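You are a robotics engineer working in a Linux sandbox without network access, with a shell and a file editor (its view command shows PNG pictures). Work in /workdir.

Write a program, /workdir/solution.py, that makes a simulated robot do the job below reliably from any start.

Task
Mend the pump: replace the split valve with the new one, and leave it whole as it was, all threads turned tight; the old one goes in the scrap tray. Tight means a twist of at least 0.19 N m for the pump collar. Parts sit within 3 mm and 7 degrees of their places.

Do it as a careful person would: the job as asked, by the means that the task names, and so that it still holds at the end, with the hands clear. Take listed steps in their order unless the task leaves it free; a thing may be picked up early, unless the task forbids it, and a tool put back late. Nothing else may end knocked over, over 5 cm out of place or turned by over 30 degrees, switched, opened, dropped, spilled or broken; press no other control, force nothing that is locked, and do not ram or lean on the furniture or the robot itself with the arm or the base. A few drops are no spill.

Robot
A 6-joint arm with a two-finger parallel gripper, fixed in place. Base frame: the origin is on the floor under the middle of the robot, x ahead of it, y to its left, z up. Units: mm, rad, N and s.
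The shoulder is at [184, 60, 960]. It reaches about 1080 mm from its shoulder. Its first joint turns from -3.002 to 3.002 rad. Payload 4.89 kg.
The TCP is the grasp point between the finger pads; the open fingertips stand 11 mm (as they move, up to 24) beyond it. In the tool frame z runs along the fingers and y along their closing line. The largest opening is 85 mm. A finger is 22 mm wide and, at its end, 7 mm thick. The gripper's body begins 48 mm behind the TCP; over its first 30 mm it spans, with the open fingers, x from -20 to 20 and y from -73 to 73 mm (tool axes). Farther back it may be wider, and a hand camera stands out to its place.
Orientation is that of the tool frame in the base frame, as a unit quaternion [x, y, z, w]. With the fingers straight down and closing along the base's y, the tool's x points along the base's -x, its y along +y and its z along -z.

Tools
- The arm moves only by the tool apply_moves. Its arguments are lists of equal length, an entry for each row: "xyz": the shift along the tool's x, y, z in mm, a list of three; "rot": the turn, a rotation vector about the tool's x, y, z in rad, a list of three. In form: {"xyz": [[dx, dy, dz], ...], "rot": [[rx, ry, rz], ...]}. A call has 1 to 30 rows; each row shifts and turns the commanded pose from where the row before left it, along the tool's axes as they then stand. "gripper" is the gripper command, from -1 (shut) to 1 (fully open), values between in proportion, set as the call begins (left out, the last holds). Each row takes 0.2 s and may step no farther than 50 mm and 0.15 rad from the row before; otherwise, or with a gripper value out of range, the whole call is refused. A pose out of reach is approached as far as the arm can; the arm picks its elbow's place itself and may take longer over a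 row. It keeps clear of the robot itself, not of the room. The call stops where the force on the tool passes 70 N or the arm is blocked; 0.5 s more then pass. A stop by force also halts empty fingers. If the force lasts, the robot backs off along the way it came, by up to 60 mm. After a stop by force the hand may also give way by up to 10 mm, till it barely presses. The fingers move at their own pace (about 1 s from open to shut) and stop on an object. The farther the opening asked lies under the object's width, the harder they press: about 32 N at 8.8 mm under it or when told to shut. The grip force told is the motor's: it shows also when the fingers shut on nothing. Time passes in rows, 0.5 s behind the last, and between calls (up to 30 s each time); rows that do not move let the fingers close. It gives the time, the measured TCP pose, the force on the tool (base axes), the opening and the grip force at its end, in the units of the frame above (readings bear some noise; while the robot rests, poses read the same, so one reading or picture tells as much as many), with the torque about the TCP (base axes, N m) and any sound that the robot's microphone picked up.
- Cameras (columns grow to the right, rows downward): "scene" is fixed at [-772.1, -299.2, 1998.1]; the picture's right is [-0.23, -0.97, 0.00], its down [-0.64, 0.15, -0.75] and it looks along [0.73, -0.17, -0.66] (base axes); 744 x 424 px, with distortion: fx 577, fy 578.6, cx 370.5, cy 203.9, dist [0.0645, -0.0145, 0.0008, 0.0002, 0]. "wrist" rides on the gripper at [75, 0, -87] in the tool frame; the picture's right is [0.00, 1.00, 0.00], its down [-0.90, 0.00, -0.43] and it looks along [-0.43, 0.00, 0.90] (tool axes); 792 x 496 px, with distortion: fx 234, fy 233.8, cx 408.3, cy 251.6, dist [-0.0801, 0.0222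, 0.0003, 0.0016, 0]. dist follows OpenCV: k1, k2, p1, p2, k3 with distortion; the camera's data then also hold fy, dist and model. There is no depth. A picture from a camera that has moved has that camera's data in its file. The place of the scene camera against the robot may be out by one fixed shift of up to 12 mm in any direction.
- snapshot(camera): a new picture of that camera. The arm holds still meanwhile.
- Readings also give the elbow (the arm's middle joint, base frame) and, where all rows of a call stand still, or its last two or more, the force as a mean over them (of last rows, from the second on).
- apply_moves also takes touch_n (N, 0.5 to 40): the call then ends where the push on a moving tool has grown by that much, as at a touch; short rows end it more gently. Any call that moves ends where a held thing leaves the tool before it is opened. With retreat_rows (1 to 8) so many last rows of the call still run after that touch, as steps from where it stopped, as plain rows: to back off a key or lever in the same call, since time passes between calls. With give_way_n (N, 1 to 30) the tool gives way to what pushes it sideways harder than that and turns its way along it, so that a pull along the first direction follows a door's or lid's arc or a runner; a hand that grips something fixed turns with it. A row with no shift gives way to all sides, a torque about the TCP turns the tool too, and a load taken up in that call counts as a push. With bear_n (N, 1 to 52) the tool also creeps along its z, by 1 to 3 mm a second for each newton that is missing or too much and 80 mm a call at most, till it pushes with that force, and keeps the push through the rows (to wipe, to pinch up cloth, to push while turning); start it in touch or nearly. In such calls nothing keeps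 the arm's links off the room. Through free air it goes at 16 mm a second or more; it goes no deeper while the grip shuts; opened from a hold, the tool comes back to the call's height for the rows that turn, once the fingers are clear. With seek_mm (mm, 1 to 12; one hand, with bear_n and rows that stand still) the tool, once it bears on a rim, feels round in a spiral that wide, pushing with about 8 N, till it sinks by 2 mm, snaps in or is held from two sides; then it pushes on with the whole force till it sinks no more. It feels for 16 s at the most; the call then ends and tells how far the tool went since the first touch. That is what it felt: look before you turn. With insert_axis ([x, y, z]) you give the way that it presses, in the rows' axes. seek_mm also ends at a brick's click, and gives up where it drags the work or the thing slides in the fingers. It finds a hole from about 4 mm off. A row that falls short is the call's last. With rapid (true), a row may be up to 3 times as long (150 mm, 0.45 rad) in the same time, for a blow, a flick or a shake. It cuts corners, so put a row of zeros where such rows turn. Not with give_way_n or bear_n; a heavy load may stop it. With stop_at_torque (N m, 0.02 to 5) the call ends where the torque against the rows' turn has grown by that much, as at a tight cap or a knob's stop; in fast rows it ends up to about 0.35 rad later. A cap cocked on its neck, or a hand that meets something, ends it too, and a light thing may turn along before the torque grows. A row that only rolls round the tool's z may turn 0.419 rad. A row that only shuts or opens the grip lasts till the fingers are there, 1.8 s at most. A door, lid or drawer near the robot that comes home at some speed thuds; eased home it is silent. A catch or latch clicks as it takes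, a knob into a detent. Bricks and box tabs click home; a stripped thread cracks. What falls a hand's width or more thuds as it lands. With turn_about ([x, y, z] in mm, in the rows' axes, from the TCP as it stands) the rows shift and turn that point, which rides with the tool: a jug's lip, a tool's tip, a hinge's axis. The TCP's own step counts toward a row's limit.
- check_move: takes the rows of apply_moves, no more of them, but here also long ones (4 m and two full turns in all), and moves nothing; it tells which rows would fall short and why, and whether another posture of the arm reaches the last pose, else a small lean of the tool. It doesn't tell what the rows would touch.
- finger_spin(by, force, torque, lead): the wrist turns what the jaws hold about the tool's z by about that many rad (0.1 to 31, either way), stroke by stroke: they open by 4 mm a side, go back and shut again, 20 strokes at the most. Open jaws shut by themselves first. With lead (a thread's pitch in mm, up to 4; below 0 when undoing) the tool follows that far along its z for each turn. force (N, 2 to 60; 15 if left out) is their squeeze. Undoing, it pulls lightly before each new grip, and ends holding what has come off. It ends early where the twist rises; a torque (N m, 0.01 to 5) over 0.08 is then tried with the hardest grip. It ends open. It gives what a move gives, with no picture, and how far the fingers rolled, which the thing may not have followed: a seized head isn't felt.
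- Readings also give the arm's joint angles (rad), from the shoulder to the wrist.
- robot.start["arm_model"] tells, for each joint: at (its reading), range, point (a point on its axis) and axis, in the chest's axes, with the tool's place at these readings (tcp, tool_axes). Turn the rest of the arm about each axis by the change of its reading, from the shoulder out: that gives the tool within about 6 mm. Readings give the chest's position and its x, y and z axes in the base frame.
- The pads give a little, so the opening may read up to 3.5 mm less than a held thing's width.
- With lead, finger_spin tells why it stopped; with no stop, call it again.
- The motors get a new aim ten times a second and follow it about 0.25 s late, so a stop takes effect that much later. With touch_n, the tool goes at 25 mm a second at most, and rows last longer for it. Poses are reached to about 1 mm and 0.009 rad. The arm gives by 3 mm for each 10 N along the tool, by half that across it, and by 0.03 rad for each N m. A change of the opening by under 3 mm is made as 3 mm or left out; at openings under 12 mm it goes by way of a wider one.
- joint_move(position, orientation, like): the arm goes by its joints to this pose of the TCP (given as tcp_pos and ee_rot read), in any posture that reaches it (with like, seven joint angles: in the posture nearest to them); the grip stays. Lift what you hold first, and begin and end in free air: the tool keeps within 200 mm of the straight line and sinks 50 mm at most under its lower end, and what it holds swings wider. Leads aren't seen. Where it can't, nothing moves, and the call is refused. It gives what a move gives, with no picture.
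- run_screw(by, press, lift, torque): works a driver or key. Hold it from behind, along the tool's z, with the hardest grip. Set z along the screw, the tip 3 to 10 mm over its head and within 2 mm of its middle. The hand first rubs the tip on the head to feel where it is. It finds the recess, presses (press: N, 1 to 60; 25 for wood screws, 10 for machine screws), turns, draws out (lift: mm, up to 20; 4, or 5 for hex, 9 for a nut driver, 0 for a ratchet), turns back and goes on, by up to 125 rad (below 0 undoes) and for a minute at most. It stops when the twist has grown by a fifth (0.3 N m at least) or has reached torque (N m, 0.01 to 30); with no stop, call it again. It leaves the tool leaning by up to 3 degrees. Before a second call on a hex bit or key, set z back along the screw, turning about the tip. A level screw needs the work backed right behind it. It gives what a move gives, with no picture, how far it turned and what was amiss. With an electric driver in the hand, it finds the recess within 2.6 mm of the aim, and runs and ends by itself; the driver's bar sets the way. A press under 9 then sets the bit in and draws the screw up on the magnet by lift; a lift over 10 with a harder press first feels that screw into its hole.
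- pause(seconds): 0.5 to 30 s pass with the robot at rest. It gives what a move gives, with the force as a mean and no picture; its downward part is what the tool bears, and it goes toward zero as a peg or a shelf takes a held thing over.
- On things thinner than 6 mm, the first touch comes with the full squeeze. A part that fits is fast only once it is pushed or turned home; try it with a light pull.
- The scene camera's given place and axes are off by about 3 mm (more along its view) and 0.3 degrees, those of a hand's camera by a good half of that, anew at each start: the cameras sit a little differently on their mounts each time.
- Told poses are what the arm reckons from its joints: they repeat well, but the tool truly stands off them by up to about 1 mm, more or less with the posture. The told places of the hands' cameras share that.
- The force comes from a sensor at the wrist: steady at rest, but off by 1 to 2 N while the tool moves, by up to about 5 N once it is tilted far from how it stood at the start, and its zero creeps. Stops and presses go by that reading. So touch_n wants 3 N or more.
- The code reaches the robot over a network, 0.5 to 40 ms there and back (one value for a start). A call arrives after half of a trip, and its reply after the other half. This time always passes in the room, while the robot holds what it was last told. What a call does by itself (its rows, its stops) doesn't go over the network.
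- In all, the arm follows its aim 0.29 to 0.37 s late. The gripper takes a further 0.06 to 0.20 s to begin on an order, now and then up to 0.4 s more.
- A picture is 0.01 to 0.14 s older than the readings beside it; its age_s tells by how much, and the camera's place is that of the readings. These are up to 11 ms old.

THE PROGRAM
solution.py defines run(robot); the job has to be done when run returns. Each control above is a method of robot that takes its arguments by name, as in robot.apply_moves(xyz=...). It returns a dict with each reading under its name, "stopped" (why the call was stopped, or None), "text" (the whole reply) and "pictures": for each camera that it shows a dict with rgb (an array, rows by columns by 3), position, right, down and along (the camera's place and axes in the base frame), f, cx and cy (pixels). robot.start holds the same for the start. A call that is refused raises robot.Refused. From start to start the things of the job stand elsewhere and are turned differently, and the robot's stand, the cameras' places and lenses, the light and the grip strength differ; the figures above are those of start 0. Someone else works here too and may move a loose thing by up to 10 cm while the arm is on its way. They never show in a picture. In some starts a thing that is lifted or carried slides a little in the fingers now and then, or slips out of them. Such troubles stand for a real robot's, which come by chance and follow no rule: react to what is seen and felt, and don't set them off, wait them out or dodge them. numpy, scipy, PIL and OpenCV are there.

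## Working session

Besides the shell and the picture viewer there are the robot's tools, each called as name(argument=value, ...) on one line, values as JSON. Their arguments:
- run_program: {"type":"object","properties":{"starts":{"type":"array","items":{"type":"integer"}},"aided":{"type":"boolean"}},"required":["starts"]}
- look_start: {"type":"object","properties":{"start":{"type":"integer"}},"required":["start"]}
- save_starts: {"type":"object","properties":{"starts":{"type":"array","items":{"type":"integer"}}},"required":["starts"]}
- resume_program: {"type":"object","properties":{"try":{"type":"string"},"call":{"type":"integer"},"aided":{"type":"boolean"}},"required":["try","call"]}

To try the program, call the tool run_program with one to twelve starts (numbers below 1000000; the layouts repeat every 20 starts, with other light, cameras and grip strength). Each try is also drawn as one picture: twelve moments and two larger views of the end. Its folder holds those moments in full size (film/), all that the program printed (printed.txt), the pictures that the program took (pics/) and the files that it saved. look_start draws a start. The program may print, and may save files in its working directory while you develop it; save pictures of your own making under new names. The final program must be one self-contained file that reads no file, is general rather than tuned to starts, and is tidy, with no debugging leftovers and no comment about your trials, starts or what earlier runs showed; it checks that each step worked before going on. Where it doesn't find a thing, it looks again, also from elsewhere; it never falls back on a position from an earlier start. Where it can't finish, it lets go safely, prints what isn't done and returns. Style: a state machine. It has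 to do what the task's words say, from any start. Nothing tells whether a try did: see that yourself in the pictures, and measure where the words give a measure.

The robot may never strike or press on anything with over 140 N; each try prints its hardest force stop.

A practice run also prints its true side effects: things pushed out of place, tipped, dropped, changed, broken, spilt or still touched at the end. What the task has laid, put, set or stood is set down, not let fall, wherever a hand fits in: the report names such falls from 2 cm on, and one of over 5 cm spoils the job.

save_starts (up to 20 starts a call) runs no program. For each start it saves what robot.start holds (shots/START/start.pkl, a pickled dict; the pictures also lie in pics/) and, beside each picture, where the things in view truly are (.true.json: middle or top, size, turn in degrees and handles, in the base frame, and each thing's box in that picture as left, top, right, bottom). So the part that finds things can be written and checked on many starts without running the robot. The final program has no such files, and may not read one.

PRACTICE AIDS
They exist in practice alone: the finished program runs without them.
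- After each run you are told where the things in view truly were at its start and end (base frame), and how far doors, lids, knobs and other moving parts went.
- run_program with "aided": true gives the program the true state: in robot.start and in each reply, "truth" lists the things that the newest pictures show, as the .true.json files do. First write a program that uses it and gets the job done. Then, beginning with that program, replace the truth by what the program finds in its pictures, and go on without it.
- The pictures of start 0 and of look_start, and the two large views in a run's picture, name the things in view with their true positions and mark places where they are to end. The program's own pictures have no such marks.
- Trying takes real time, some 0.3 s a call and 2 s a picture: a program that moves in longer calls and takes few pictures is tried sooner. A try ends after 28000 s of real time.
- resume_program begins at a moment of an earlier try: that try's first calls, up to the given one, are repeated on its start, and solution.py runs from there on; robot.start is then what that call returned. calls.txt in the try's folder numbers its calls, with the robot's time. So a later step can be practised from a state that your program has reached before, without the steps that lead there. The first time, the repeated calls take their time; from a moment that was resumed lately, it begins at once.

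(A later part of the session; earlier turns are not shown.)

```bash
cd /workdir; grep -v '^go.*[0-9]$' runs/009_start17/printed.txt | cut -c1-220
```

```text
  snap new valve ((600, -356, 757), 0, 259) pump barrel ((470, -495, 869), 0, 180) pump plunger ((470, -495, 904), 0, 180) pump collar ((470, -495, 838), 0, 180) plunger top ((470, -495, 939), 0, 180) spump scrap ((233, 
  snap plunger rest ((740, -565, 754), 0, 180) sauce pump leaflet ((689, -771, 873), 0, 179)
  snap
  snap
spots [array([ 640., -495.,    0.])]
rest [ 740. -565.    0.] lean 0.0
do 470.2 -494.2 953.1 j6 -0.211 F 0.4 -0.3 0.9 T 0.04 0.04 0.01 op 39.7 41.1
  snap pump plunger ((470, -495, 948), 0, 180) plunger top ((471, -495, 983), 0, 180)
  snap pump plunger ((741, -567, 839), 0, 190) plunger top ((741, -567, 874), 0, 190)
go 738.3 -565.3 826.3 j6 -0.154 F 0.5 -0.1 1.0 T -0.01 0.03 0.01 op 39.7 40.8 stopped in row 19: touch
do 738.3 -565.3 826.4 j6 -0.154 F 0.6 0.1 1.0 T 0.0 0.09 0.0 op 56.1 0.0
  snap pump plunger ((738, -566, 777), 0, 191) plunger top ((738, -566, 812), 0, 191)
spin 470.3 -494.5 861.5 j6 -2.667 F 0.5 -0.4 0.3 T 0.05 0.04 0.02 op 64.5 0.1 fingers rolled: -11.886 strokes: 6
spin 470.3 -494.6 869.7 j6 -2.67 F 0.8 0.1 -0.7 T -0.03 0.09 -0.01 op 51.1 42.7 fingers rolled: -9.425 strokes: 4 stopped: it has come off its thread and is still held
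  snap pump collar ((470, -495, 850), 1, 321)
  snap pump barrel ((469, -495, 869), 0, 180) pump collar ((323, -580, 770), 1, 260)
go 322.3 -580.2 769.6 j6 -1.881 F 0.1 0.1 0.5 T -0.01 0.01 0.0 op 51.1 42.8 stopped in row 7: touch
do 322.3 -580.2 769.6 j6 -1.881 F 0.2 0.2 0.3 T -0.04 0.02 0.01 op 63.9 0.1
  snap pump collar ((322, -580, 749), 0, 260)
do 470.0 -495.1 895.3 j6 -0.209 F 0.0 0.5 0.8 T -0.07 -0.01 0.02 op 29.4 43.9
  snap pump barrel ((617, -580, 789), 0, 201)
go 617.5 -579.8 798.1 j6 -0.445 F 0.4 -0.8 0.9 T 0.06 0.0 0.01 op 29.4 43.2 stopped in row 7: touch
do 617.5 -579.8 798.1 j6 -0.445 F 0.2 -0.6 0.3 T 0.08 0.02 0.01 op 45.6 0.1
  snap pump barrel ((617, -579, 772), 0, 200)
do 470.1 -494.7 865.5 j6 -0.215 F 0.7 -0.1 0.8 T 0.0 0.07 0.01 op 18.9 43.3
  snap split valve ((470, -495, 892), 0, 180)
  snap split valve ((233, -460, 891), 1, 161)
go 233.3 -458.6 784.3 j6 -0.281 F 0.8 -0.7 1.3 T 0.1 0.08 0.0 op 18.9 44.0 stopped in row 6: touch
do 233.3 -458.6 784.3 j6 -0.281 F 0.5 -0.7 0.4 T 0.09 0.06 0.02 op 34.4 0.1
  snap split valve ((234, -459, 761), 0, 161)
lean 0.0
  snap
  snap
do 600.4 -355.5 781.2 j6 -0.204 F 0.5 0.3 0.6 T -0.06 0.07 0.0 op 18.9 43.6
  snap new valve ((600, -355, 757), 0, 259)
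  snap new valve ((469, -496, 891), 1, 242)
  snap new valve ((471, -494, 862), 0, 242)
go 470.0 -495.3 866.1 j6 -0.215 F 0.4 -0.5 0.2 T 0.03 0.06 0.01 op 18.9 43.5 stopped in row 9: touch
  snap new valve ((470, -496, 842), 0, 242)
do 470.0 -495.3 866.1 j6 -0.215 F 0.4 -0.3 0.1 T 0.02 0.06 0.02 op 34.4 0.0
  snap
  snap
do 616.5 -579.9 796.7 j6 -0.452 F 0.5 0.4 0.4 T 0.02 0.03 -0.01 op 29.4 43.9
  snap pump barrel ((470, -495, 909), 1, 179)
  snap pump barrel ((470, -495, 899), 0, 179)
go 470.5 -495.0 893.5 j6 -0.209 F 0.2 0.1 0.6 T 0.01 0.03 0.0 op 29.1 43.1 stopped in row 13: touch
  snap pump barrel ((470, -495, 869), 0, 179)
do 470.5 -495.0 893.5 j6 -0.209 F 0.2 -0.1 0.6 T 0.01 0.03 0.0 op 45.6 0.0
  snap
  snap
do 321.4 -580.8 768.0 j6 -1.881 F 0.4 -0.3 0.5 T 0.04 0.05 0.0 op 51.1 42.8
  snap pump collar ((470, -495, 922), 0, 179)
  snap pump collar ((470, -495, 917), 0, 179)
go 470.1 -494.7 863.0 j6 -0.202 F 0.4 0.3 0.7 T 0.01 0.0 -0.01 op 50.8 41.6 stopped in row 27: touch
  snap pump collar ((470, -495, 844), 0, 178)
do 470.1 -494.7 863.0 j6 -0.202 F -0.2 1.1 4.7 T 0.06 0.02 0.0 op 50.8 42.1
  snap
spin 470.0 -495.1 861.8 j6 2.372 F 0.2 0.3 -0.2 T -0.06 0.03 0.01 op 63.9 0.0 fingers rolled: 12.008 strokes: 5
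  snap pump collar ((470, -495, 840), 0, 210)
spin 470.4 -495.1 860.5 j6 -0.108 F -0.3 -0.3 -0.1 T 0.0 -0.06 -0.02 op 63.9 0.0 fingers rolled: 6.65 strokes: 5 stopped: the twist at the wrist rose to the torque asked for
  snap pump collar ((470, -495, 838), 0, 184)
  snap
do 737.5 -566.2 825.8 j6 -0.162 F 0.2 -0.5 0.5 T 0.04 0.02 0.02 op 39.7 41.4
  snap pump plunger ((471, -494, 951), 1, 179) plunger top ((470, -494, 986), 1, 179)
  snap pump plunger ((470, -495, 942), 1, 179) plunger top ((470, -496, 977), 1, 179)
go 469.4 -495.8 952.8 j6 -0.216 F 0.3 -0.2 0.2 T 0.02 -0.06 0.02 op 39.7 41.9 stopped in row 16: touch
  snap pump plunger ((470, -496, 904), 1, 179) plunger top ((469, -496, 939), 1, 179)
do 469.4 -495.8 952.8 j6 -0.216 F -0.1 -0.1 0.0 T -0.01 -0.02 0.01 op 56.4 0.0
  snap pump plunger ((470, -496, 904), 0, 179) plunger top ((470, -496, 939), 0, 179)
```

run_program(starts=[0,1,3,6,12,13], aided=true)

```text
start 0: the program ran to its end; ended at 379 s after 137 calls; force stops 0; side effects: none; picture: runs/010_start0/film.png
truly, at the start (base frame, mm): new valve middle [757.0, -648.0, 757.0], turned -104.0 degrees; pump barrel middle [520.0, -645.0, 869.0], turned 180.0 degrees; pump plunger middle [520.0, -645.0, 904.0], turned 180.0 degrees; pump collar middle [520.0, -645.0, 838.0], turned 180.0 degrees; plunger top middle [520.0, -645.0, 939.0], turned 180.0 degrees; spump scrap top [203.0, -638.0, 744.0], turned -164.0 degrees
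truly, at the end (base frame, mm): pump barrel middle [520.0, -646.0, 869.0], turned 179.0 degrees; pump plunger middle [520.0, -645.0, 904.0], turned -180.0 degrees; pump collar middle [520.0, -645.0, 838.0], turned -176.0 degrees; plunger top middle [520.0, -645.0, 939.0], turned -180.0 degrees; split valve middle [203.0, -638.0, 761.0], turned 157.0 degrees; spump scrap top [203.0, -638.0, 744.0], turned -164.0 degrees; plunger rest middle [790.0, -715.0, 754.0], turned 180.0 degrees; scrap tray middle [203.0, -638.0, 755.0], turned -164.0 degrees; sauce pump leaflet middle [827.0, -926.0, 873.0], turned -162.0 degrees
-0.2 -1.2 T 0.01 0.03 0.0 op 51.5 31.1
go 519.8 -644.6 940.0 j6 -0.175 F 0.2 -0.4 -0.7 T 0.03 0.01 -0.01 op 51.5 31.4
  snap pump collar ((521, -646, 921), 0, 181)
go 519.0 -643.3 936.0 j6 -0.168 F 0.6 -0.4 -0.5 T 0.06 0.07 -0.01 op 51.5 31.3
  snap pump collar ((520, -645, 917), 0, 180)
go 519.1 -643.3 935.9 j6 -0.168 F 0.6 -0.3 -0.6 T 0.05 0.05 0.01 op 51.5 31.1
go 519.3 -643.5 863.5 j6 -0.175 F 1.5 -0.2 -0.2 T 0.02 0.15 0.02 op 51.1 30.2 stopped in row 27: touch
  snap pump collar ((520, -645, 844), 0, 177)
do 519.4 -643.6 863.5 j6 -0.175 F 0.7 3.4 3.4 T 0.07 0.19 0.02 op 51.1 29.9
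  snap
spin 520.3 -645.0 860.5 j6 2.396 F 0.4 -0.5 -0.3 T 0.06 0.04 -0.01 op 64.5 0.1 fingers rolled: 12.008 strokes: 5
  snap pump collar ((520, -645, 840), 0, 208)
spin 520.2 -645.3 860.3 j6 -0.155 F 0.5 0.1 0.1 T -0.03 0.06 -0.01 op 63.9 0.0 fingers rolled: 6.493 strokes: 5 stopped: the twist at the wrist rose to the torque asked for
  snap pump collar ((520, -645, 838), 0, 184)
go 520.0 -645.3 960.0 j6 -0.171 F 0.3 0.0 -0.6 T 0.01 0.03 0.0 op 63.9 0.1
go 520.1 -645.4 959.8 j6 -0.171 F 0.4 -0.1 -0.5 T 0.01 0.05 0.0 op 63.9 0.0
go 643.1 -675.6 960.0 j6 -0.059 F 0.0 0.1 -0.4 T -0.02 -0.02 0.0 op 56.1 0.0 out of reach, approached as far as the arm can: row 4 (row 4: joint 3 at its end (1 is at the shoulder); short by 13.0 mm and 0.0 rad)
go 786.1 -711.8 898.0 j6 -0.133 F 0.4 -0.5 -0.2 T 0.05 -0.04 -0.02 op 56.1 0.0
  snap
go 786.7 -713.0 824.8 j6 -0.122 F 0.6 -0.8 -0.6 T 0.07 -0.04 -0.01 op 56.1 0.0
do 786.9 -712.1 824.9 j6 -0.122 F 0.4 -0.9 -0.4 T 0.07 -0.05 0.0 op 39.7 30.5
go 787.4 -712.4 884.2 j6 -0.131 F 0.4 -1.2 -1.6 T 0.08 -0.08 0.03 op 39.7 30.7
go 654.5 -679.7 990.1 j6 -0.229 F 0.7 -0.8 -0.8 T 0.08 0.0 -0.01 op 39.7 31.6
go 518.5 -641.4 999.2 j6 -0.171 F 1.1 -0.7 -1.3 T 0.04 0.02 -0.05 op 39.7 31.3
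  snap pump plunger ((520, -644, 952), 0, 180) plunger top ((520, -644, 987), 0, 180)
go 518.3 -642.6 989.3 j6 -0.171 F 0.5 -0.7 -0.5 T 0.09 -0.01 -0.02 op 39.7 31.1
  snap pump plunger ((520, -645, 941), 0, 180) plunger top ((520, -645, 976), 0, 180)
go 518.1 -642.6 989.0 j6 -0.178 F 0.3 -0.7 -0.7 T 0.07 -0.04 0.0 op 39.7 31.3
go 518.5 -642.7 952.1 j6 -0.171 F 0.9 -0.7 -0.1 T 0.09 0.03 -0.03 op 39.7 31.0 stopped in row 15: touch
  snap pump plunger ((520, -645, 904), 0, 180) plunger top ((520, -645, 939), 0, 180)
do 518.5 -642.7 952.1 j6 -0.171 F 1.0 -0.7 0.1 T 0.11 0.06 -0.03 op 55.5 0.1
go 518.4 -642.7 1001.9 j6 -0.178 F 1.0 -0.5 -1.1 T 0.0 0.0 -0.05 op 55.5 0.0
  snap

start 1: the program ran to its end; ended at 386 s after 136 calls; force stops 0; side effects: none; picture: runs/010_start1/film.png
truly, at the start (base frame, mm): new valve middle [632.0, -470.0, 757.0], turned -155.0 degrees; pump barrel middle [570.0, -595.0, 869.0], turned 180.0 degrees; pump plunger middle [570.0, -595.0, 904.0], turned 180.0 degrees; pump collar middle [570.0, -595.0, 838.0], turned 180.0 degrees; plunger top middle [570.0, -595.0, 939.0], turned 180.0 degrees; spump scrap top [399.0, -704.0, 744.0], turned -171.0 degrees
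truly, at the end (base frame, mm): new valve middle [570.0, -595.0, 842.0], turned -164.0 degrees; pump barrel middle [352.0, -539.0, 772.0], turned -164.0 degrees; pump plunger middle [569.0, -594.0, 892.0], turned 179.0 degrees; pump collar middle [570.0, -595.0, 838.0], turned -179.0 degrees; plunger top middle [569.0, -594.0, 927.0], turned 179.0 degrees; split valve middle [398.0, -703.0, 761.0], turned 165.0 degrees; spump scrap top [399.0, -704.0, 744.0], turned -171.0 degrees; scrap tray middle [399.0, -704.0, 755.0], turned -171.0 degrees; plunger rest middle [840.0, -665.0, 754.0], turned -180.0 degrees; sauce pump leaflet middle [772.0, -882.0, 873.0], turned 177.0 degrees
1 op 50.0 33.2
go 570.3 -594.8 938.9 j6 -0.173 F 0.6 0.7 -0.5 T -0.08 0.09 0.0 op 50.0 33.2
  snap pump collar ((570, -596, 920), 0, 176)
go 569.7 -593.7 936.2 j6 -0.175 F 1.0 0.9 -0.1 T -0.12 0.15 0.0 op 50.0 33.3
  snap pump collar ((570, -595, 917), 0, 176)
go 569.8 -593.7 936.1 j6 -0.162 F 0.6 0.5 0.0 T -0.05 0.08 0.0 op 50.0 33.4
go 570.1 -594.0 862.5 j6 -0.171 F 0.5 0.5 1.2 T -0.03 0.07 0.01 op 50.0 33.3 stopped in row 27: touch
  snap pump collar ((570, -595, 844), 0, 175)
do 570.1 -594.0 862.5 j6 -0.171 F 0.4 1.3 4.8 T -0.02 0.13 0.0 op 50.0 33.3
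  snap
spin 571.1 -594.4 860.1 j6 2.4 F 0.3 0.4 0.6 T -0.06 0.03 0.0 op 74.5 0.0 fingers rolled: 12.008 strokes: 5
  snap pump collar ((570, -595, 840), 0, 209)
spin 570.5 -594.1 858.3 j6 -0.031 F -0.1 0.6 0.9 T -0.07 -0.03 0.0 op 74.9 0.1 fingers rolled: 6.894 strokes: 5 stopped: the twist at the wrist rose to the torque asked for
  snap pump collar ((570, -595, 838), 0, 181)
go 570.8 -594.5 960.3 j6 -0.169 F 0.2 0.6 0.1 T -0.07 0.03 0.0 op 75.2 0.1
go 570.0 -595.0 960.3 j6 -0.169 F 0.4 0.3 0.4 T -0.04 0.06 0.0 op 74.9 0.0
go 694.5 -626.4 959.7 j6 -0.066 F 0.1 0.2 0.3 T -0.03 0.0 -0.01 op 56.0 0.0 out of reach, approached as far as the arm can: row 4 (row 4: joint 3 at its end (1 is at the shoulder); short by 11.0 mm and 0.0 rad)
go 836.8 -661.4 897.2 j6 -0.131 F 2.4 1.9 2.0 T -0.18 0.4 -0.32 op 56.0 0.0
  snap
go 836.8 -661.8 824.3 j6 -0.12 F 1.9 1.7 2.3 T -0.12 0.35 -0.27 op 56.0 0.1
do 836.8 -661.7 824.6 j6 -0.12 F 1.9 1.8 3.0 T -0.1 0.39 -0.28 op 39.5 33.7
go 836.6 -661.5 884.3 j6 -0.124 F 2.2 2.0 1.2 T -0.18 0.35 -0.32 op 39.5 34.3
go 705.5 -631.2 990.4 j6 -0.218 F 2.2 1.6 0.8 T -0.17 0.33 -0.31 op 39.5 33.7
go 566.7 -591.4 998.9 j6 -0.175 F 2.0 1.7 1.6 T -0.09 0.34 -0.28 op 39.5 33.4
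  snap pump plunger ((569, -595, 951), 0, 180) plunger top ((569, -596, 986), 0, 180)
go 568.0 -591.3 989.7 j6 -0.169 F 0.7 1.8 2.5 T -0.07 0.24 -0.22 op 39.5 34.1
  snap pump plunger ((571, -596, 942), 1, 180) plunger top ((571, -596, 977), 1, 180)
go 567.7 -590.5 989.6 j6 -0.173 F 1.5 2.2 2.7 T -0.1 0.34 -0.29 op 39.5 34.3
go 566.4 -589.9 940.2 j6 -0.173 F 0.8 0.9 1.6 T -0.01 0.2 -0.16 op 39.5 33.8
  snap pump plunger ((569, -594, 892), 0, 180) plunger top ((569, -594, 927), 0, 180)
do 566.4 -589.9 940.2 j6 -0.173 F 1.4 1.0 2.2 T -0.02 0.28 -0.21 op 55.6 0.1
go 566.3 -590.0 989.8 j6 -0.182 F 0.8 2.3 2.0 T -0.19 0.2 -0.26 op 55.6 0.0
  snap pump plunger ((569, -594, 892), 0, 179) plunger top ((569, -594, 927), 0, 179)

start 3: the program ran to its end; ended at 229 s after 91 calls; force stops 0; side effects: none; picture: runs/010_start3/film.png
truly, at the start (base frame, mm): pump barrel middle [647.0, -407.0, 869.0], turned -135.0 degrees; pump plunger middle [647.0, -407.0, 904.0], turned -135.0 degrees; pump collar middle [647.0, -407.0, 838.0], turned -135.0 degrees; plunger top middle [647.0, -407.0, 939.0], turned -135.0 degrees; spump scrap top [562.0, -726.0, 744.0], turned -105.0 degrees
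truly, at the end (base frame, mm): new valve middle [647.0, -406.0, 842.0], turned -16.0 degrees; pump barrel middle [582.0, -575.0, 757.0], turned -146.0 degrees; pump collar middle [480.0, -436.0, 749.0], turned -95.0 degrees; split valve middle [562.0, -727.0, 761.0], turned -158.0 degrees; spump scrap top [562.0, -726.0, 744.0], turned -105.0 degrees; scrap tray middle [562.0, -726.0, 755.0], turned -105.0 degrees
-726.8 917.8 j6 -0.152 F -0.5 -0.3 -0.4 T 0.04 -0.08 -0.01 op 18.9 25.0
  snap split valve ((563, -727, 894), 0, 202)
go 562.9 -725.7 800.0 j6 -0.154 F -0.5 -0.2 -0.3 T 0.01 -0.06 0.0 op 18.9 24.9
go 561.8 -725.8 784.5 j6 -0.154 F -0.3 -0.3 0.2 T 0.01 -0.06 0.0 op 18.9 25.0 stopped in row 7: touch
do 561.8 -725.8 784.5 j6 -0.154 F -0.4 -0.3 -0.4 T 0.04 -0.05 0.0 op 33.5 0.1
go 562.1 -726.6 914.8 j6 -0.148 F -0.3 -0.2 -1.1 T 0.01 -0.04 -0.02 op 33.5 0.1
go 561.6 -725.6 915.0 j6 -0.155 F -0.1 0.0 -0.6 T 0.0 -0.03 -0.02 op 33.5 0.1
  snap split valve ((562, -727, 761), 0, 202)
lean 0.0
go 760.9 -377.0 914.9 j6 -0.168 F -0.3 -0.4 -0.2 T 0.04 -0.06 -0.02 op 33.5 0.0
  snap
go 761.0 -376.9 857.6 j6 -0.176 F -0.2 0.1 0.2 T -0.02 -0.04 0.0 op 33.5 0.0
  snap
go 760.6 -377.5 781.7 j6 -0.169 F 0.4 -0.3 0.5 T -0.03 -0.06 0.07 op 33.5 0.1
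do 760.6 -377.5 781.8 j6 -0.169 F -0.5 0.1 -0.4 T -0.02 -0.08 0.0 op 18.9 23.8
  snap new valve ((761, -378, 757), 1, 351)
go 759.9 -376.5 914.2 j6 -0.169 F -0.6 0.0 -0.8 T -0.02 -0.08 -0.03 op 18.9 24.5
go 761.5 -377.5 915.3 j6 -0.169 F -0.5 -0.1 -0.9 T -0.01 -0.06 -0.02 op 18.9 24.8
go 645.7 -407.2 914.9 j6 -0.188 F -0.1 0.2 -0.1 T -0.03 -0.01 -0.01 op 18.9 24.9
  snap new valve ((646, -408, 891), 0, 344)
go 647.7 -406.1 885.4 j6 -0.182 F -0.4 -0.2 -0.1 T 0.02 -0.07 0.0 op 18.9 24.5
  snap new valve ((648, -407, 861), 1, 344)
go 646.3 -405.8 885.6 j6 -0.19 F -0.4 -0.2 -0.3 T 0.03 -0.06 0.0 op 18.9 24.5
go 646.4 -406.0 866.2 j6 -0.19 F -0.3 0.0 -0.1 T -0.02 -0.08 -0.01 op 18.9 25.0 stopped in row 9: touch
  snap new valve ((647, -406, 842), 1, 344)
do 646.4 -406.0 866.2 j6 -0.19 F -0.7 -0.2 -0.4 T 0.02 -0.1 -0.01 op 33.5 0.1
  snap new valve ((647, -406, 842), 0, 344)
go 646.8 -406.6 915.0 j6 -0.188 F 0.1 0.2 -0.9 T -0.03 0.02 -0.04 op 33.5 0.0
go 646.7 -406.6 914.9 j6 -0.192 F -0.7 0.1 -0.6 T -0.02 -0.09 -0.02 op 33.5 0.1
go 538.2 -537.3 915.4 j6 -1.899 F -0.2 0.1 -0.3 T -0.02 -0.03 -0.03 op 45.6 0.0
  snap
go 537.5 -537.5 796.7 j6 -1.904 F -0.4 0.0 0.2 T -0.01 -0.06 0.0 op 45.6 0.0
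do 537.5 -537.5 796.8 j6 -1.904 F -0.7 0.6 0.3 T -0.06 -0.08 0.0 op 29.2 25.0
go 537.0 -536.9 935.2 j6 -1.908 F -0.6 -0.3 -0.8 T 0.04 -0.09 -0.03 op 0.0 9.2 heard: thud stopped in row 5: the held thing left the tool; the commanded pose is now the measured one
LOST stopped in row 5: the held thing left the tool; the commanded pose is now the measured one
  snap pump barrel ((584, -577, 758), 92, 220)
  snap pump barrel ((582, -575, 757), 94, 214)
  snap

start 6: the program ran to its end; ended at 387 s after 136 calls; force stops 0; side effects: none; picture: runs/010_start6/film.png
truly, at the start (base frame, mm): new valve middle [549.0, 546.0, 757.0], turned -101.0 degrees; pump barrel middle [545.0, 370.0, 869.0], turned -90.0 degrees; pump plunger middle [545.0, 370.0, 904.0], turned -90.0 degrees; pump collar middle [545.0, 370.0, 838.0], turned -90.0 degrees; plunger top middle [545.0, 370.0, 939.0], turned -90.0 degrees; spump scrap top [650.0, 30.0, 744.0], turned -59.0 degrees; scrap tray middle [650.0, 30.0, 755.0], turned -59.0 degrees
truly, at the end (base frame, mm): new valve middle [545.0, 371.0, 842.0], turned -112.0 degrees; pump barrel middle [631.0, 216.0, 772.0], turned -28.0 degrees; pump plunger middle [545.0, 370.0, 892.0], turned -91.0 degrees; pump collar middle [545.0, 370.0, 838.0], turned -96.0 degrees; plunger top middle [545.0, 370.0, 927.0], turned -91.0 degrees; split valve middle [650.0, 30.0, 761.0], turned -125.0 degrees; spump scrap top [650.0, 30.0, 744.0], turned -59.0 degrees; plunger rest middle [615.0, 640.0, 754.0], turned -90.0 degrees; scrap tray middle [650.0, 30.0, 755.0], turned -59.0 degrees

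go 460.2 222.2 940.2 j6 -0.831 F 0.0 0.4 0.3 T -0.07 -0.01 0.0 op 50.0 35.9
go 460.2 223.7 939.8 j6 -0.834 F -0.1 0.6 -0.1 T -0.1 -0.02 -0.01 op 50.0 36.4
go 545.0 369.8 940.4 j6 -0.222 F -0.2 -0.1 -0.6 T 0.0 -0.03 0.01 op 50.0 36.3
  snap pump collar ((545, 370, 922), 1, 262)
go 545.0 369.5 935.9 j6 -0.222 F 0.1 0.1 0.1 T -0.02 0.02 0.0 op 50.0 35.9
  snap pump collar ((545, 370, 918), 0, 262)
go 545.1 369.6 936.1 j6 -0.218 F 0.3 0.3 -0.2 T -0.05 0.06 0.0 op 50.0 35.9
go 544.8 370.2 859.0 j6 -0.22 F -0.2 1.2 0.3 T -0.14 -0.08 0.0 op 50.0 36.2 stopped in row 28: touch
  snap pump collar ((545, 370, 844), 0, 262)
do 544.8 370.2 859.0 j6 -0.22 F -3.2 2.2 4.8 T -0.1 -0.02 -0.01 op 50.0 36.5
  snap
spin 545.5 371.2 856.9 j6 2.34 F 0.4 -0.1 0.3 T 0.0 0.05 0.0 op 74.4 0.0 fingers rolled: 12.008 strokes: 5
  snap pump collar ((545, 370, 840), 0, 296)
spin 545.1 369.9 855.9 j6 -0.246 F -0.2 0.6 -0.1 T -0.09 -0.03 -0.02 op 74.8 0.1 fingers rolled: 6.65 strokes: 5 stopped: the twist at the wrist rose to the torque asked for
  snap pump collar ((545, 370, 838), 0, 264)
go 545.1 370.3 960.3 j6 -0.225 F 0.3 0.9 -0.1 T -0.13 0.03 -0.02 op 74.8 0.0
go 545.2 370.3 960.1 j6 -0.225 F 0.2 0.8 -0.5 T -0.12 0.02 -0.03 op 74.8 0.1
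go 580.3 504.3 961.0 j6 -0.065 F -0.5 0.6 0.1 T -0.1 -0.07 -0.02 op 56.8 0.1
go 615.1 640.6 897.2 j6 -0.155 F -0.1 0.3 0.1 T -0.06 -0.02 -0.01 op 56.8 0.0
  snap
go 616.4 639.6 826.7 j6 -0.157 F -0.4 -0.2 0.6 T 0.02 -0.06 -0.01 op 56.8 0.0
do 616.4 639.7 826.8 j6 -0.164 F -0.3 0.3 1.0 T -0.06 -0.02 -0.02 op 39.6 37.3
go 615.9 639.5 886.5 j6 -0.164 F 0.4 0.8 -1.0 T -0.1 0.06 -0.01 op 39.6 36.6
go 580.4 505.5 990.4 j6 -0.267 F -0.4 0.6 -0.5 T -0.09 -0.06 -0.03 op 39.6 37.1
go 545.6 369.6 1000.2 j6 -0.223 F 0.1 1.1 -0.1 T -0.15 0.03 -0.01 op 39.6 37.2
  snap pump plunger ((544, 369, 950), 1, 270) plunger top ((545, 369, 985), 1, 270)
go 546.7 370.9 992.6 j6 -0.225 F 0.4 0.3 -0.6 T -0.04 0.05 0.0 op 39.6 36.5
  snap pump plunger ((546, 371, 943), 1, 270) plunger top ((546, 371, 978), 1, 270)
go 545.7 369.5 992.3 j6 -0.225 F 0.4 0.3 -0.5 T -0.04 0.06 0.01 op 39.6 36.8
go 546.0 369.7 943.2 j6 -0.216 F 0.0 0.6 0.2 T -0.08 0.0 0.0 op 39.6 36.7
  snap pump plunger ((545, 370, 893), 1, 269) plunger top ((545, 369, 928), 1, 269)
do 546.0 369.7 943.2 j6 -0.216 F 0.5 0.8 0.6 T -0.1 0.07 0.0 op 56.4 0.1
go 546.2 369.9 993.3 j6 -0.222 F -0.3 0.5 -0.1 T -0.09 -0.04 -0.03 op 56.4 0.1
  snap pump plunger ((545, 370, 892), 0, 269) plunger top ((545, 370, 927), 0, 269)

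start 12: the program ran to its end; ended at 236 s after 91 calls; force stops 0; side effects: none; picture: runs/010_start12/film.png
truly, at the start (base frame, mm): new valve middle [371.0, 543.0, 757.0], turned 125.0 degrees; pump barrel middle [530.0, 545.0, 869.0], turned 0.0 degrees; pump plunger middle [530.0, 545.0, 904.0], turned 0.0 degrees; pump collar middle [530.0, 545.0, 838.0], turned 0.0 degrees; plunger top middle [530.0, 545.0, 939.0], turned 0.0 degrees; spump scrap top [727.0, 519.0, 744.0], turned 14.0 degrees; plunger rest middle [260.0, 615.0, 754.0], turned 0.0 degrees
truly, at the end (base frame, mm): new valve middle [530.0, 545.0, 842.0], turned 114.0 degrees; pump barrel middle [259.0, 513.0, 772.0], turned -25.0 degrees; pump plunger middle [261.0, 615.0, 777.0], turned 23.0 degrees; pump collar middle [400.0, 436.0, 749.0], turned -5.0 degrees; plunger top middle [261.0, 615.0, 812.0], turned 23.0 degrees; split valve middle [727.0, 519.0, 761.0], turned -12.0 degrees; spump scrap top [728.0, 519.0, 744.0], turned 14.0 degrees; plunger rest middle [260.0, 615.0, 754.0], turned 0.0 degrees; sauce pump leaflet middle [327.0, 818.0, 873.0], turned 6.0 degrees
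p split valve ((530, 545, 892), 0, 0)
go 727.0 519.4 914.8 j6 -0.162 F 0.1 0.2 -0.4 T -0.04 0.03 -0.01 op 18.7 34.3
  snap split valve ((727, 519, 892), 1, 349)
go 726.6 520.6 799.7 j6 -0.155 F 0.1 0.4 0.1 T -0.05 0.03 -0.01 op 18.7 33.9
go 726.4 519.4 783.8 j6 -0.155 F -0.3 0.8 0.1 T -0.09 -0.04 -0.02 op 18.7 34.4 stopped in row 7: touch
do 726.4 519.5 783.8 j6 -0.155 F -0.3 0.7 -0.1 T -0.1 -0.03 -0.02 op 34.3 0.0
go 727.4 519.2 915.2 j6 -0.168 F 0.7 0.3 0.4 T -0.05 0.1 -0.03 op 34.3 0.2
go 727.3 519.4 914.9 j6 -0.155 F 0.3 -0.4 0.1 T 0.07 0.07 -0.02 op 34.3 0.0
  snap split valve ((727, 519, 761), 0, 348) spump scrap ((728, 519, 744), None, 14) scrap tray ((728, 519, 755), 0, 14)
lean 0.0
go 370.7 541.9 914.8 j6 -0.215 F 0.0 -0.1 0.2 T 0.02 0.02 -0.01 op 34.3 0.1
  snap
go 370.7 543.1 858.0 j6 -0.213 F 0.0 -0.7 0.4 T 0.1 0.02 0.01 op 34.3 0.3
  snap
go 370.8 543.6 780.9 j6 -0.216 F -0.2 -0.1 0.7 T 0.03 -0.01 0.0 op 34.3 0.0
do 370.8 543.6 781.0 j6 -0.225 F -0.3 -0.1 0.7 T 0.01 -0.02 0.0 op 19.1 33.5
  snap new valve ((370, 543, 757), 1, 126)
go 370.4 543.2 915.5 j6 -0.213 F 0.1 -0.6 0.0 T 0.09 0.03 -0.03 op 19.1 33.7
go 370.8 543.7 914.6 j6 -0.213 F 0.2 -0.3 -0.6 T 0.03 0.03 -0.03 op 19.1 33.9
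go 530.3 543.5 915.4 j6 -0.182 F 0.1 0.3 -0.2 T -0.05 0.04 -0.01 op 19.1 33.8
  snap new valve ((530, 543, 891), 1, 114)
go 530.0 545.5 886.4 j6 -0.185 F 0.6 -0.4 -0.6 T 0.05 0.09 -0.01 op 19.1 33.8
  snap new valve ((530, 545, 863), 1, 114)
go 529.9 545.5 886.4 j6 -0.188 F 0.2 0.0 0.0 T 0.0 0.04 0.0 op 19.1 34.1
go 530.3 545.4 866.1 j6 -0.185 F 0.1 0.3 1.3 T 0.03 -0.03 -0.01 op 19.1 33.5 stopped in row 10: touch
  snap new valve ((530, 545, 842), 1, 114)
do 530.7 546.2 866.0 j6 -0.185 F 0.3 0.0 0.6 T 0.01 0.05 -0.01 op 33.5 0.0
  snap new valve ((530, 545, 842), 0, 114)
go 530.6 545.9 914.9 j6 -0.188 F -0.1 0.3 0.6 T -0.03 0.01 -0.02 op 33.5 0.0
go 530.1 545.0 915.2 j6 -0.185 F 0.2 -0.2 0.6 T 0.04 0.06 -0.02 op 33.5 0.1
go 234.2 492.1 915.2 j6 0.792 F 0.1 -0.4 0.1 T 0.07 0.02 -0.03 op 45.6 0.1
  snap
go 233.9 493.9 797.1 j6 0.796 F -0.1 -0.6 0.6 T 0.08 0.0 -0.01 op 45.6 0.0
do 233.9 493.9 797.1 j6 0.801 F -0.1 -0.4 0.7 T 0.09 0.0 -0.02 op 29.2 33.9
go 233.7 493.8 934.6 j6 0.801 F -0.1 -0.1 0.0 T 0.01 0.0 -0.02 op 0.0 19.7 stopped in row 5: the held thing left the tool; the commanded pose is now the measured one
LOST stopped in row 5: the held thing left the tool; the commanded pose is now the measured one
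  snap pump barrel ((259, 513, 772), 0, 335)
  snap
  snap

start 13: the program crashed; ended at 16 s after 9 calls; force stops 0; side effects: none; picture: runs/010_start13/film.png
truly, at the start (base frame, mm): new valve middle [749.0, -550.0, 757.0], turned 120.0 degrees; pump barrel middle [620.0, -645.0, 869.0], turned 180.0 degrees; pump plunger middle [620.0, -645.0, 904.0], turned 180.0 degrees; pump collar middle [620.0, -645.0, 838.0], turned 180.0 degrees; plunger top middle [620.0, -645.0, 939.0], turned 180.0 degrees; spump scrap top [359.0, -739.0, 744.0], turned -172.0 degrees
truly, at the end (base frame, mm): new valve middle [749.0, -550.0, 757.0], turned 120.0 degrees; pump barrel middle [620.0, -645.0, 869.0], turned 180.0 degrees; pump plunger middle [620.0, -645.0, 904.0], turned 180.0 degrees; pump collar middle [620.0, -645.0, 838.0], turned 180.0 degrees; plunger top middle [620.0, -645.0, 939.0], turned 180.0 degrees; spump scrap top [359.0, -739.0, 744.0], turned -172.0 degrees; plunger rest middle [890.0, -715.0, 754.0], turned 180.0 degrees; scrap tray middle [359.0, -739.0, 755.0], turned -172.0 degrees; sauce pump leaflet middle [892.0, -897.0, 873.0], turned -175.0 degrees
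go 454.2 -453.1 1100.2 j6 -0.223 F -0.3 0.1 0.9 T -0.04 -0.08 -0.02 op 85.3 0.0
  snap new valve ((749, -550, 757), 0, 120) pump barrel ((620, -645, 869), 0, 180) pump plunger ((620, -645, 904), 0, 180) pump collar ((620, -645, 838), 0, 180) plunger top ((620, -645, 939), 0, 180) spump scrap ((359, -739, 744), None, 188)
go 619.4 -644.4 999.6 j6 -0.157 F -0.1 0.7 1.3 T -0.12 -0.04 -0.02 op 56.4 0.1
  snap plunger rest ((890, -715, 754), 0, 180) scrap tray ((359, -739, 755), 0, 188) sauce pump leaflet ((892, -897, 873), 0, 185)
go 619.9 -645.6 1000.4 j6 -1.66 F -0.3 0.0 0.4 T -0.02 -0.07 0.01 op 56.4 0.1
  snap
go 619.9 -645.3 999.6 j6 1.342 F 0.1 -0.2 1.0 T 0.01 -0.02 -0.02 op 56.4 0.0
  snap
go 620.0 -645.5 1000.1 j6 -0.154 F 0.0 -0.5 0.4 T 0.07 -0.03 -0.02 op 56.4 0.0
spots [array([ 472.77568136, -560.        ,    0.        ])]
rest [ 890. -715.    0.] lean None
Traceback (most recent call last):
  File "solution.py", line 99, in run
    RPq=lean(az(P),tq);RQ=lean(az(Q),tq);off=lambda R:-8*R.apply([0,0,1.])
  File "solution.py", line 56, in lean
    def lean(ang,t): return down(ang)*Rot.from_rotvec([0,-t,0])
                                                         ^^
TypeError: bad operand type for unary -: 'NoneType'
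```

```bash
cd /workdir; for s in 1 6; do echo == $s; grep -n -B2 -A7 'op 4[56].*$' runs/010_start$s/printed.txt | tail -32 | head -22| cut -c1-170; done; for s in 0 1 3 6 12; do echo == $s; grep -o "pump barrel (([^)]*)[^)]*)" runs/010_start$s/printed.txt | tr '\n' ' '; grep -E "spin" runs/010_start$s/printed.txt | cut -c1-170; done
```

```text
== 1
52-go 570.5 -594.4 899.8 j6 -0.171 F -0.4 0.2 0.2 T -0.02 -0.04 0.0 op 35.7 0.0
53-go 570.5 -595.1 864.8 j6 -0.166 F 0.5 0.3 1.0 T -0.04 0.06 0.0 op 35.7 0.0
54-do 570.6 -595.1 865.0 j6 -0.166 F 0.6 0.4 1.5 T -0.06 0.08 0.0 op 18.9 34.3
55-go 569.8 -595.4 915.0 j6 -0.176 F 0.2 0.1 0.1 T -0.03 0.05 0.0 op 18.9 33.1
56-  snap split valve ((569, -595, 892), 0, 180)
57-go 397.8 -703.3 915.1 j6 -0.166 F 0.8 0.6 0.5 T -0.08 0.11 0.0 op 18.9 33.8
--
84-go 570.6 -594.2 914.5 j6 -0.161 F 0.7 0.4 -0.5 T -0.04 0.09 -0.01 op 33.6 0.1
85-go 570.0 -594.8 914.8 j6 -0.175 F 0.7 0.5 0.4 T -0.06 0.1 0.01 op 33.6 0.0
86:go 423.3 -510.2 914.7 j6 -0.644 F 0.1 0.0 0.7 T 0.0 0.02 0.0 op 45.5 0.2
87-  snap
88:go 421.2 -509.7 797.1 j6 -0.646 F -0.3 0.3 0.4 T -0.04 -0.04 0.0 op 45.5 0.1
89-do 421.2 -509.8 797.3 j6 -0.644 F 0.1 0.6 0.7 T -0.08 0.01 0.0 op 0.0 21.0
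90-go 421.2 -509.7 935.4 j6 -0.644 F 0.7 1.1 -0.3 T -0.15 0.1 -0.01 op 0.0 20.9
91-go 422.5 -510.4 934.3 j6 -0.654 F 0.3 0.8 -0.2 T -0.11 0.04 0.0 op 0.0 21.2
92-go 569.7 -595.2 934.6 j6 -0.168 F -0.2 0.2 0.8 T -0.04 -0.03 0.0 op 0.0 21.2
93-  snap pump barrel ((352, -539, 772), 0, 196)
94-go 678.8 -622.5 999.3 j6 -0.077 F 0.2 0.0 0.1 T -0.01 0.03 0.0 op 0.0 20.8 out of reach, approached as far as the arm can: row 4 (row 4: joint 3 at its end (1 is at th
95-  snap
--
97-go 680.9 -622.7 958.5 j6 -0.084 F 0.4 -0.1 0.6 T 0.03 0.06 0.01 op 0.0 20.9
98-  snap
== 6
52-go 544.2 370.5 899.6 j6 -0.222 F 0.1 -0.1 0.3 T 0.0 0.01 -0.01 op 36.0 0.0
53-go 545.2 369.6 865.2 j6 -0.222 F 0.3 0.2 -0.5 T -0.06 0.08 0.0 op 36.0 0.0
54-do 545.2 369.6 865.3 j6 -0.222 F 0.3 0.5 -0.4 T -0.08 0.09 0.0 op 18.8 37.1
55-go 544.5 370.2 914.4 j6 -0.22 F -0.1 0.6 -0.3 T -0.09 0.0 -0.01 op 18.8 36.8
56-  snap split valve ((545, 370, 891), 0, 270)
57-go 649.6 29.8 915.2 j6 -0.232 F 0.1 1.2 -0.5 T -0.18 0.03 -0.01 op 18.8 36.4
--
84-go 544.3 369.8 915.5 j6 -0.223 F 0.4 0.5 0.0 T -0.08 0.06 -0.01 op 33.6 0.1
85-go 544.9 370.7 914.2 j6 -0.227 F 0.0 0.6 0.3 T -0.1 0.01 0.0 op 33.6 0.1
86:go 574.7 202.0 915.2 j6 -1.611 F 0.2 0.5 0.2 T -0.09 0.06 0.0 op 45.6 0.1
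87-  snap
88:go 575.1 203.5 797.4 j6 -1.609 F -0.1 0.4 0.3 T -0.07 0.0 0.0 op 45.6 0.2
89-do 575.0 203.5 797.4 j6 -1.613 F -0.3 0.1 0.7 T -0.02 -0.03 0.02 op 0.0 28.3
90-go 575.5 203.9 935.3 j6 -1.618 F -0.3 0.7 -0.7 T -0.1 -0.05 -0.01 op 0.0 28.3
91-go 574.6 202.9 935.0 j6 -1.611 F -0.2 0.1 -0.4 T -0.01 -0.01 -0.02 op 0.0 28.9
92-go 545.4 370.4 934.9 j6 -0.223 F -0.1 0.2 0.0 T -0.04 -0.03 0.01 op 0.0 27.8
93-  snap pump barrel ((631, 216, 772), 0, 332)
94-go 458.7 523.9 1062.4 j6 0.061 F -0.2 -0.1 -0.4 T -0.01 -0.03 -0.02 op 0.0 28.5
95-  snap
--
97-go 373.2 678.0 1022.2 j6 0.312 F 0.1 0.5 0.2 T -0.09 0.02 0.01 op 0.0 28.0
98-  snap
== 0
pump barrel ((520, -645, 869), 0, 180) pump barrel ((667, -560, 788), 0, 264) pump barrel ((667, -560, 772), 0, 264) pump barrel ((521, -646, 910), 0, 180) pump barrel ((519, -644, 900), 0, 179) pump barrel ((520, -646, 869), 0, 179) spin 520.5 -645.0 861.2 j6 0.415 F 0.1 -0.6 -0.8 T 0.08 0.0 -0.02 op 64.8 0.0 fingers rolled: -12.008 strokes: 7
spin 520.9 -645.4 869.5 j6 -2.552 F 0.2 -0.1 -1.1 T 0.01 0.02 0.0 op 51.5 31.0 fingers rolled: -9.25 strokes: 4 stopped: it has come off its thread and is still held
spin 520.3 -645.0 860.5 j6 2.396 F 0.4 -0.5 -0.3 T 0.06 0.04 -0.01 op 64.5 0.1 fingers rolled: 12.008 strokes: 5
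spin 520.2 -645.3 860.3 j6 -0.155 F 0.5 0.1 0.1 T -0.03 0.06 -0.01 op 63.9 0.0 fingers rolled: 6.493 strokes: 5 stopped: the twist at the wrist rose to the torque asked f
== 1
pump barrel ((570, -595, 869), 0, 180) pump barrel ((422, -511, 788), 0, 198) pump barrel ((422, -510, 772), 0, 197) pump barrel ((352, -539, 772), 0, 196) spin 570.4 -594.2 860.7 j6 -2.632 F -0.6 -0.3 -0.6 T 0.05 -0.1 0.0 op 64.4 0.1 fingers rolled: -11.886 strokes: 6
spin 570.3 -594.9 869.2 j6 -2.627 F 0.3 0.1 -0.5 T -0.02 0.04 0.0 op 50.4 33.3 fingers rolled: -9.425 strokes: 4 stopped: it has come off its thread and is still held
spin 571.1 -594.4 860.1 j6 2.4 F 0.3 0.4 0.6 T -0.06 0.03 0.0 op 74.5 0.0 fingers rolled: 12.008 strokes: 5
spin 570.5 -594.1 858.3 j6 -0.031 F -0.1 0.6 0.9 T -0.07 -0.03 0.0 op 74.9 0.1 fingers rolled: 6.894 strokes: 5 stopped: the twist at the wrist rose to the torque asked f
== 3
pump barrel ((647, -407, 869), 0, 225) pump barrel ((538, -537, 788), 0, 309) pump barrel ((538, -537, 772), 0, 309) pump barrel ((584, -577, 758), 92, 220) pump barrel ((582, -575, 757), 94, 214) spin 647.2 -406.2 859.8 j6 -2.637 F -0.1 0.1 -0.7 T -0.02 -0.03 -0.02 op 64.7 0.0 fingers rolled: -11.886 strokes: 6
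spin 647.3 -407.2 867.4 j6 -2.632 F -0.2 -0.1 -0.7 T 0.0 -0.04 -0.03 op 50.4 24.9 fingers rolled: -9.425 strokes: 4 stopped: it has come off its thread and is still held
== 6
pump barrel ((545, 370, 869), 0, 270) pump barrel ((574, 203, 789), 0, 332) pump barrel ((575, 203, 772), 0, 332) pump barrel ((631, 216, 772), 0, 332) spin 544.7 370.3 861.8 j6 -2.665 F 0.5 0.6 -0.3 T -0.1 0.08 0.01 op 64.4 0.0 fingers rolled: -11.886 strokes: 6
spin 545.6 370.3 869.6 j6 -2.665 F 0.0 0.5 -0.1 T -0.08 0.0 0.0 op 50.0 36.1 fingers rolled: -9.425 strokes: 4 stopped: it has come off its thread and is still held
spin 545.5 371.2 856.9 j6 2.34 F 0.4 -0.1 0.3 T 0.0 0.05 0.0 op 74.4 0.0 fingers rolled: 12.008 strokes: 5
spin 545.1 369.9 855.9 j6 -0.246 F -0.2 0.6 -0.1 T -0.09 -0.03 -0.02 op 74.8 0.1 fingers rolled: 6.65 strokes: 5 stopped: the twist at the wrist rose to the torque asked 
== 12
pump barrel ((530, 545, 869), 0, 0) pump barrel ((234, 494, 789), 0, 321) pump barrel ((234, 494, 772), 0, 322) pump barrel ((259, 513, 772), 0, 335) spin 530.4 544.9 860.9 j6 -2.646 F -0.3 -0.2 0.2 T 0.02 -0.04 -0.03 op 64.4 0.0 fingers rolled: -11.886 strokes: 6
spin 530.3 544.9 869.5 j6 -2.639 F 0.1 -0.5 0.1 T 0.08 0.02 -0.04 op 49.9 33.0 fingers rolled: -9.425 strokes: 4 stopped: it has come off its thread and is still held
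```

```bash
cd /workdir; python3 - <<'E'
import glob,cv2,numpy as np
ims=[]
for s,line in ((1,87),(6,87),(3,None),(12,None)):
    L=open(f'runs/010_start{s}/printed.txt').read().split('\n')
    fs=sorted(glob.glob(f'runs/010_start{s}/pics/*_wrist.png'))[1:]
    if line:
        k=sum(l.startswith('  snap') for l in L[:line])-1
        sel=[fs[k-1],fs[k],fs[k+1]]
    else: sel=fs[-3:]
    for f in sel:
        im=cv2.imread(f)[:400,100:720].copy();cv2.putText(im,f'{s} '+f[-13:-10],(3,16),0,0.6,(0,255,255),2);ims.append(im)
cv2.imwrite('pics/a.png',cv2.resize(np.vstack([np.hstack(ims[i:i+3]) for i in range(0,12,3)]),None,fx=0.85,fy=0.85,interpolation=cv2.INTER_AREA))
E
for s in 3 12; do tail -12 runs/010_start$s/calls.txt | tr '\n' ';'; echo; done
```

```text
80 215.5 s snapshot;81 216.7 s apply_moves;82 217.8 s apply_moves;83 220.8 s apply_moves;84 220.8 s snapshot;85 222.9 s apply_moves;86 224.3 s apply_moves;87 225.8 s apply_moves;88 225.8 s snapshot;89 229.4 s pause;90 229.4 s snapshot;91 229.5 s snapshot;
80 221.8 s snapshot;81 223.1 s apply_moves;82 224.2 s apply_moves;83 226.7 s apply_moves;84 226.7 s snapshot;85 228.9 s apply_moves;86 230.4 s apply_moves;87 231.8 s apply_moves;88 231.8 s snapshot;89 235.4 s pause;90 235.4 s snapshot;91 235.5 s snapshot;
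```

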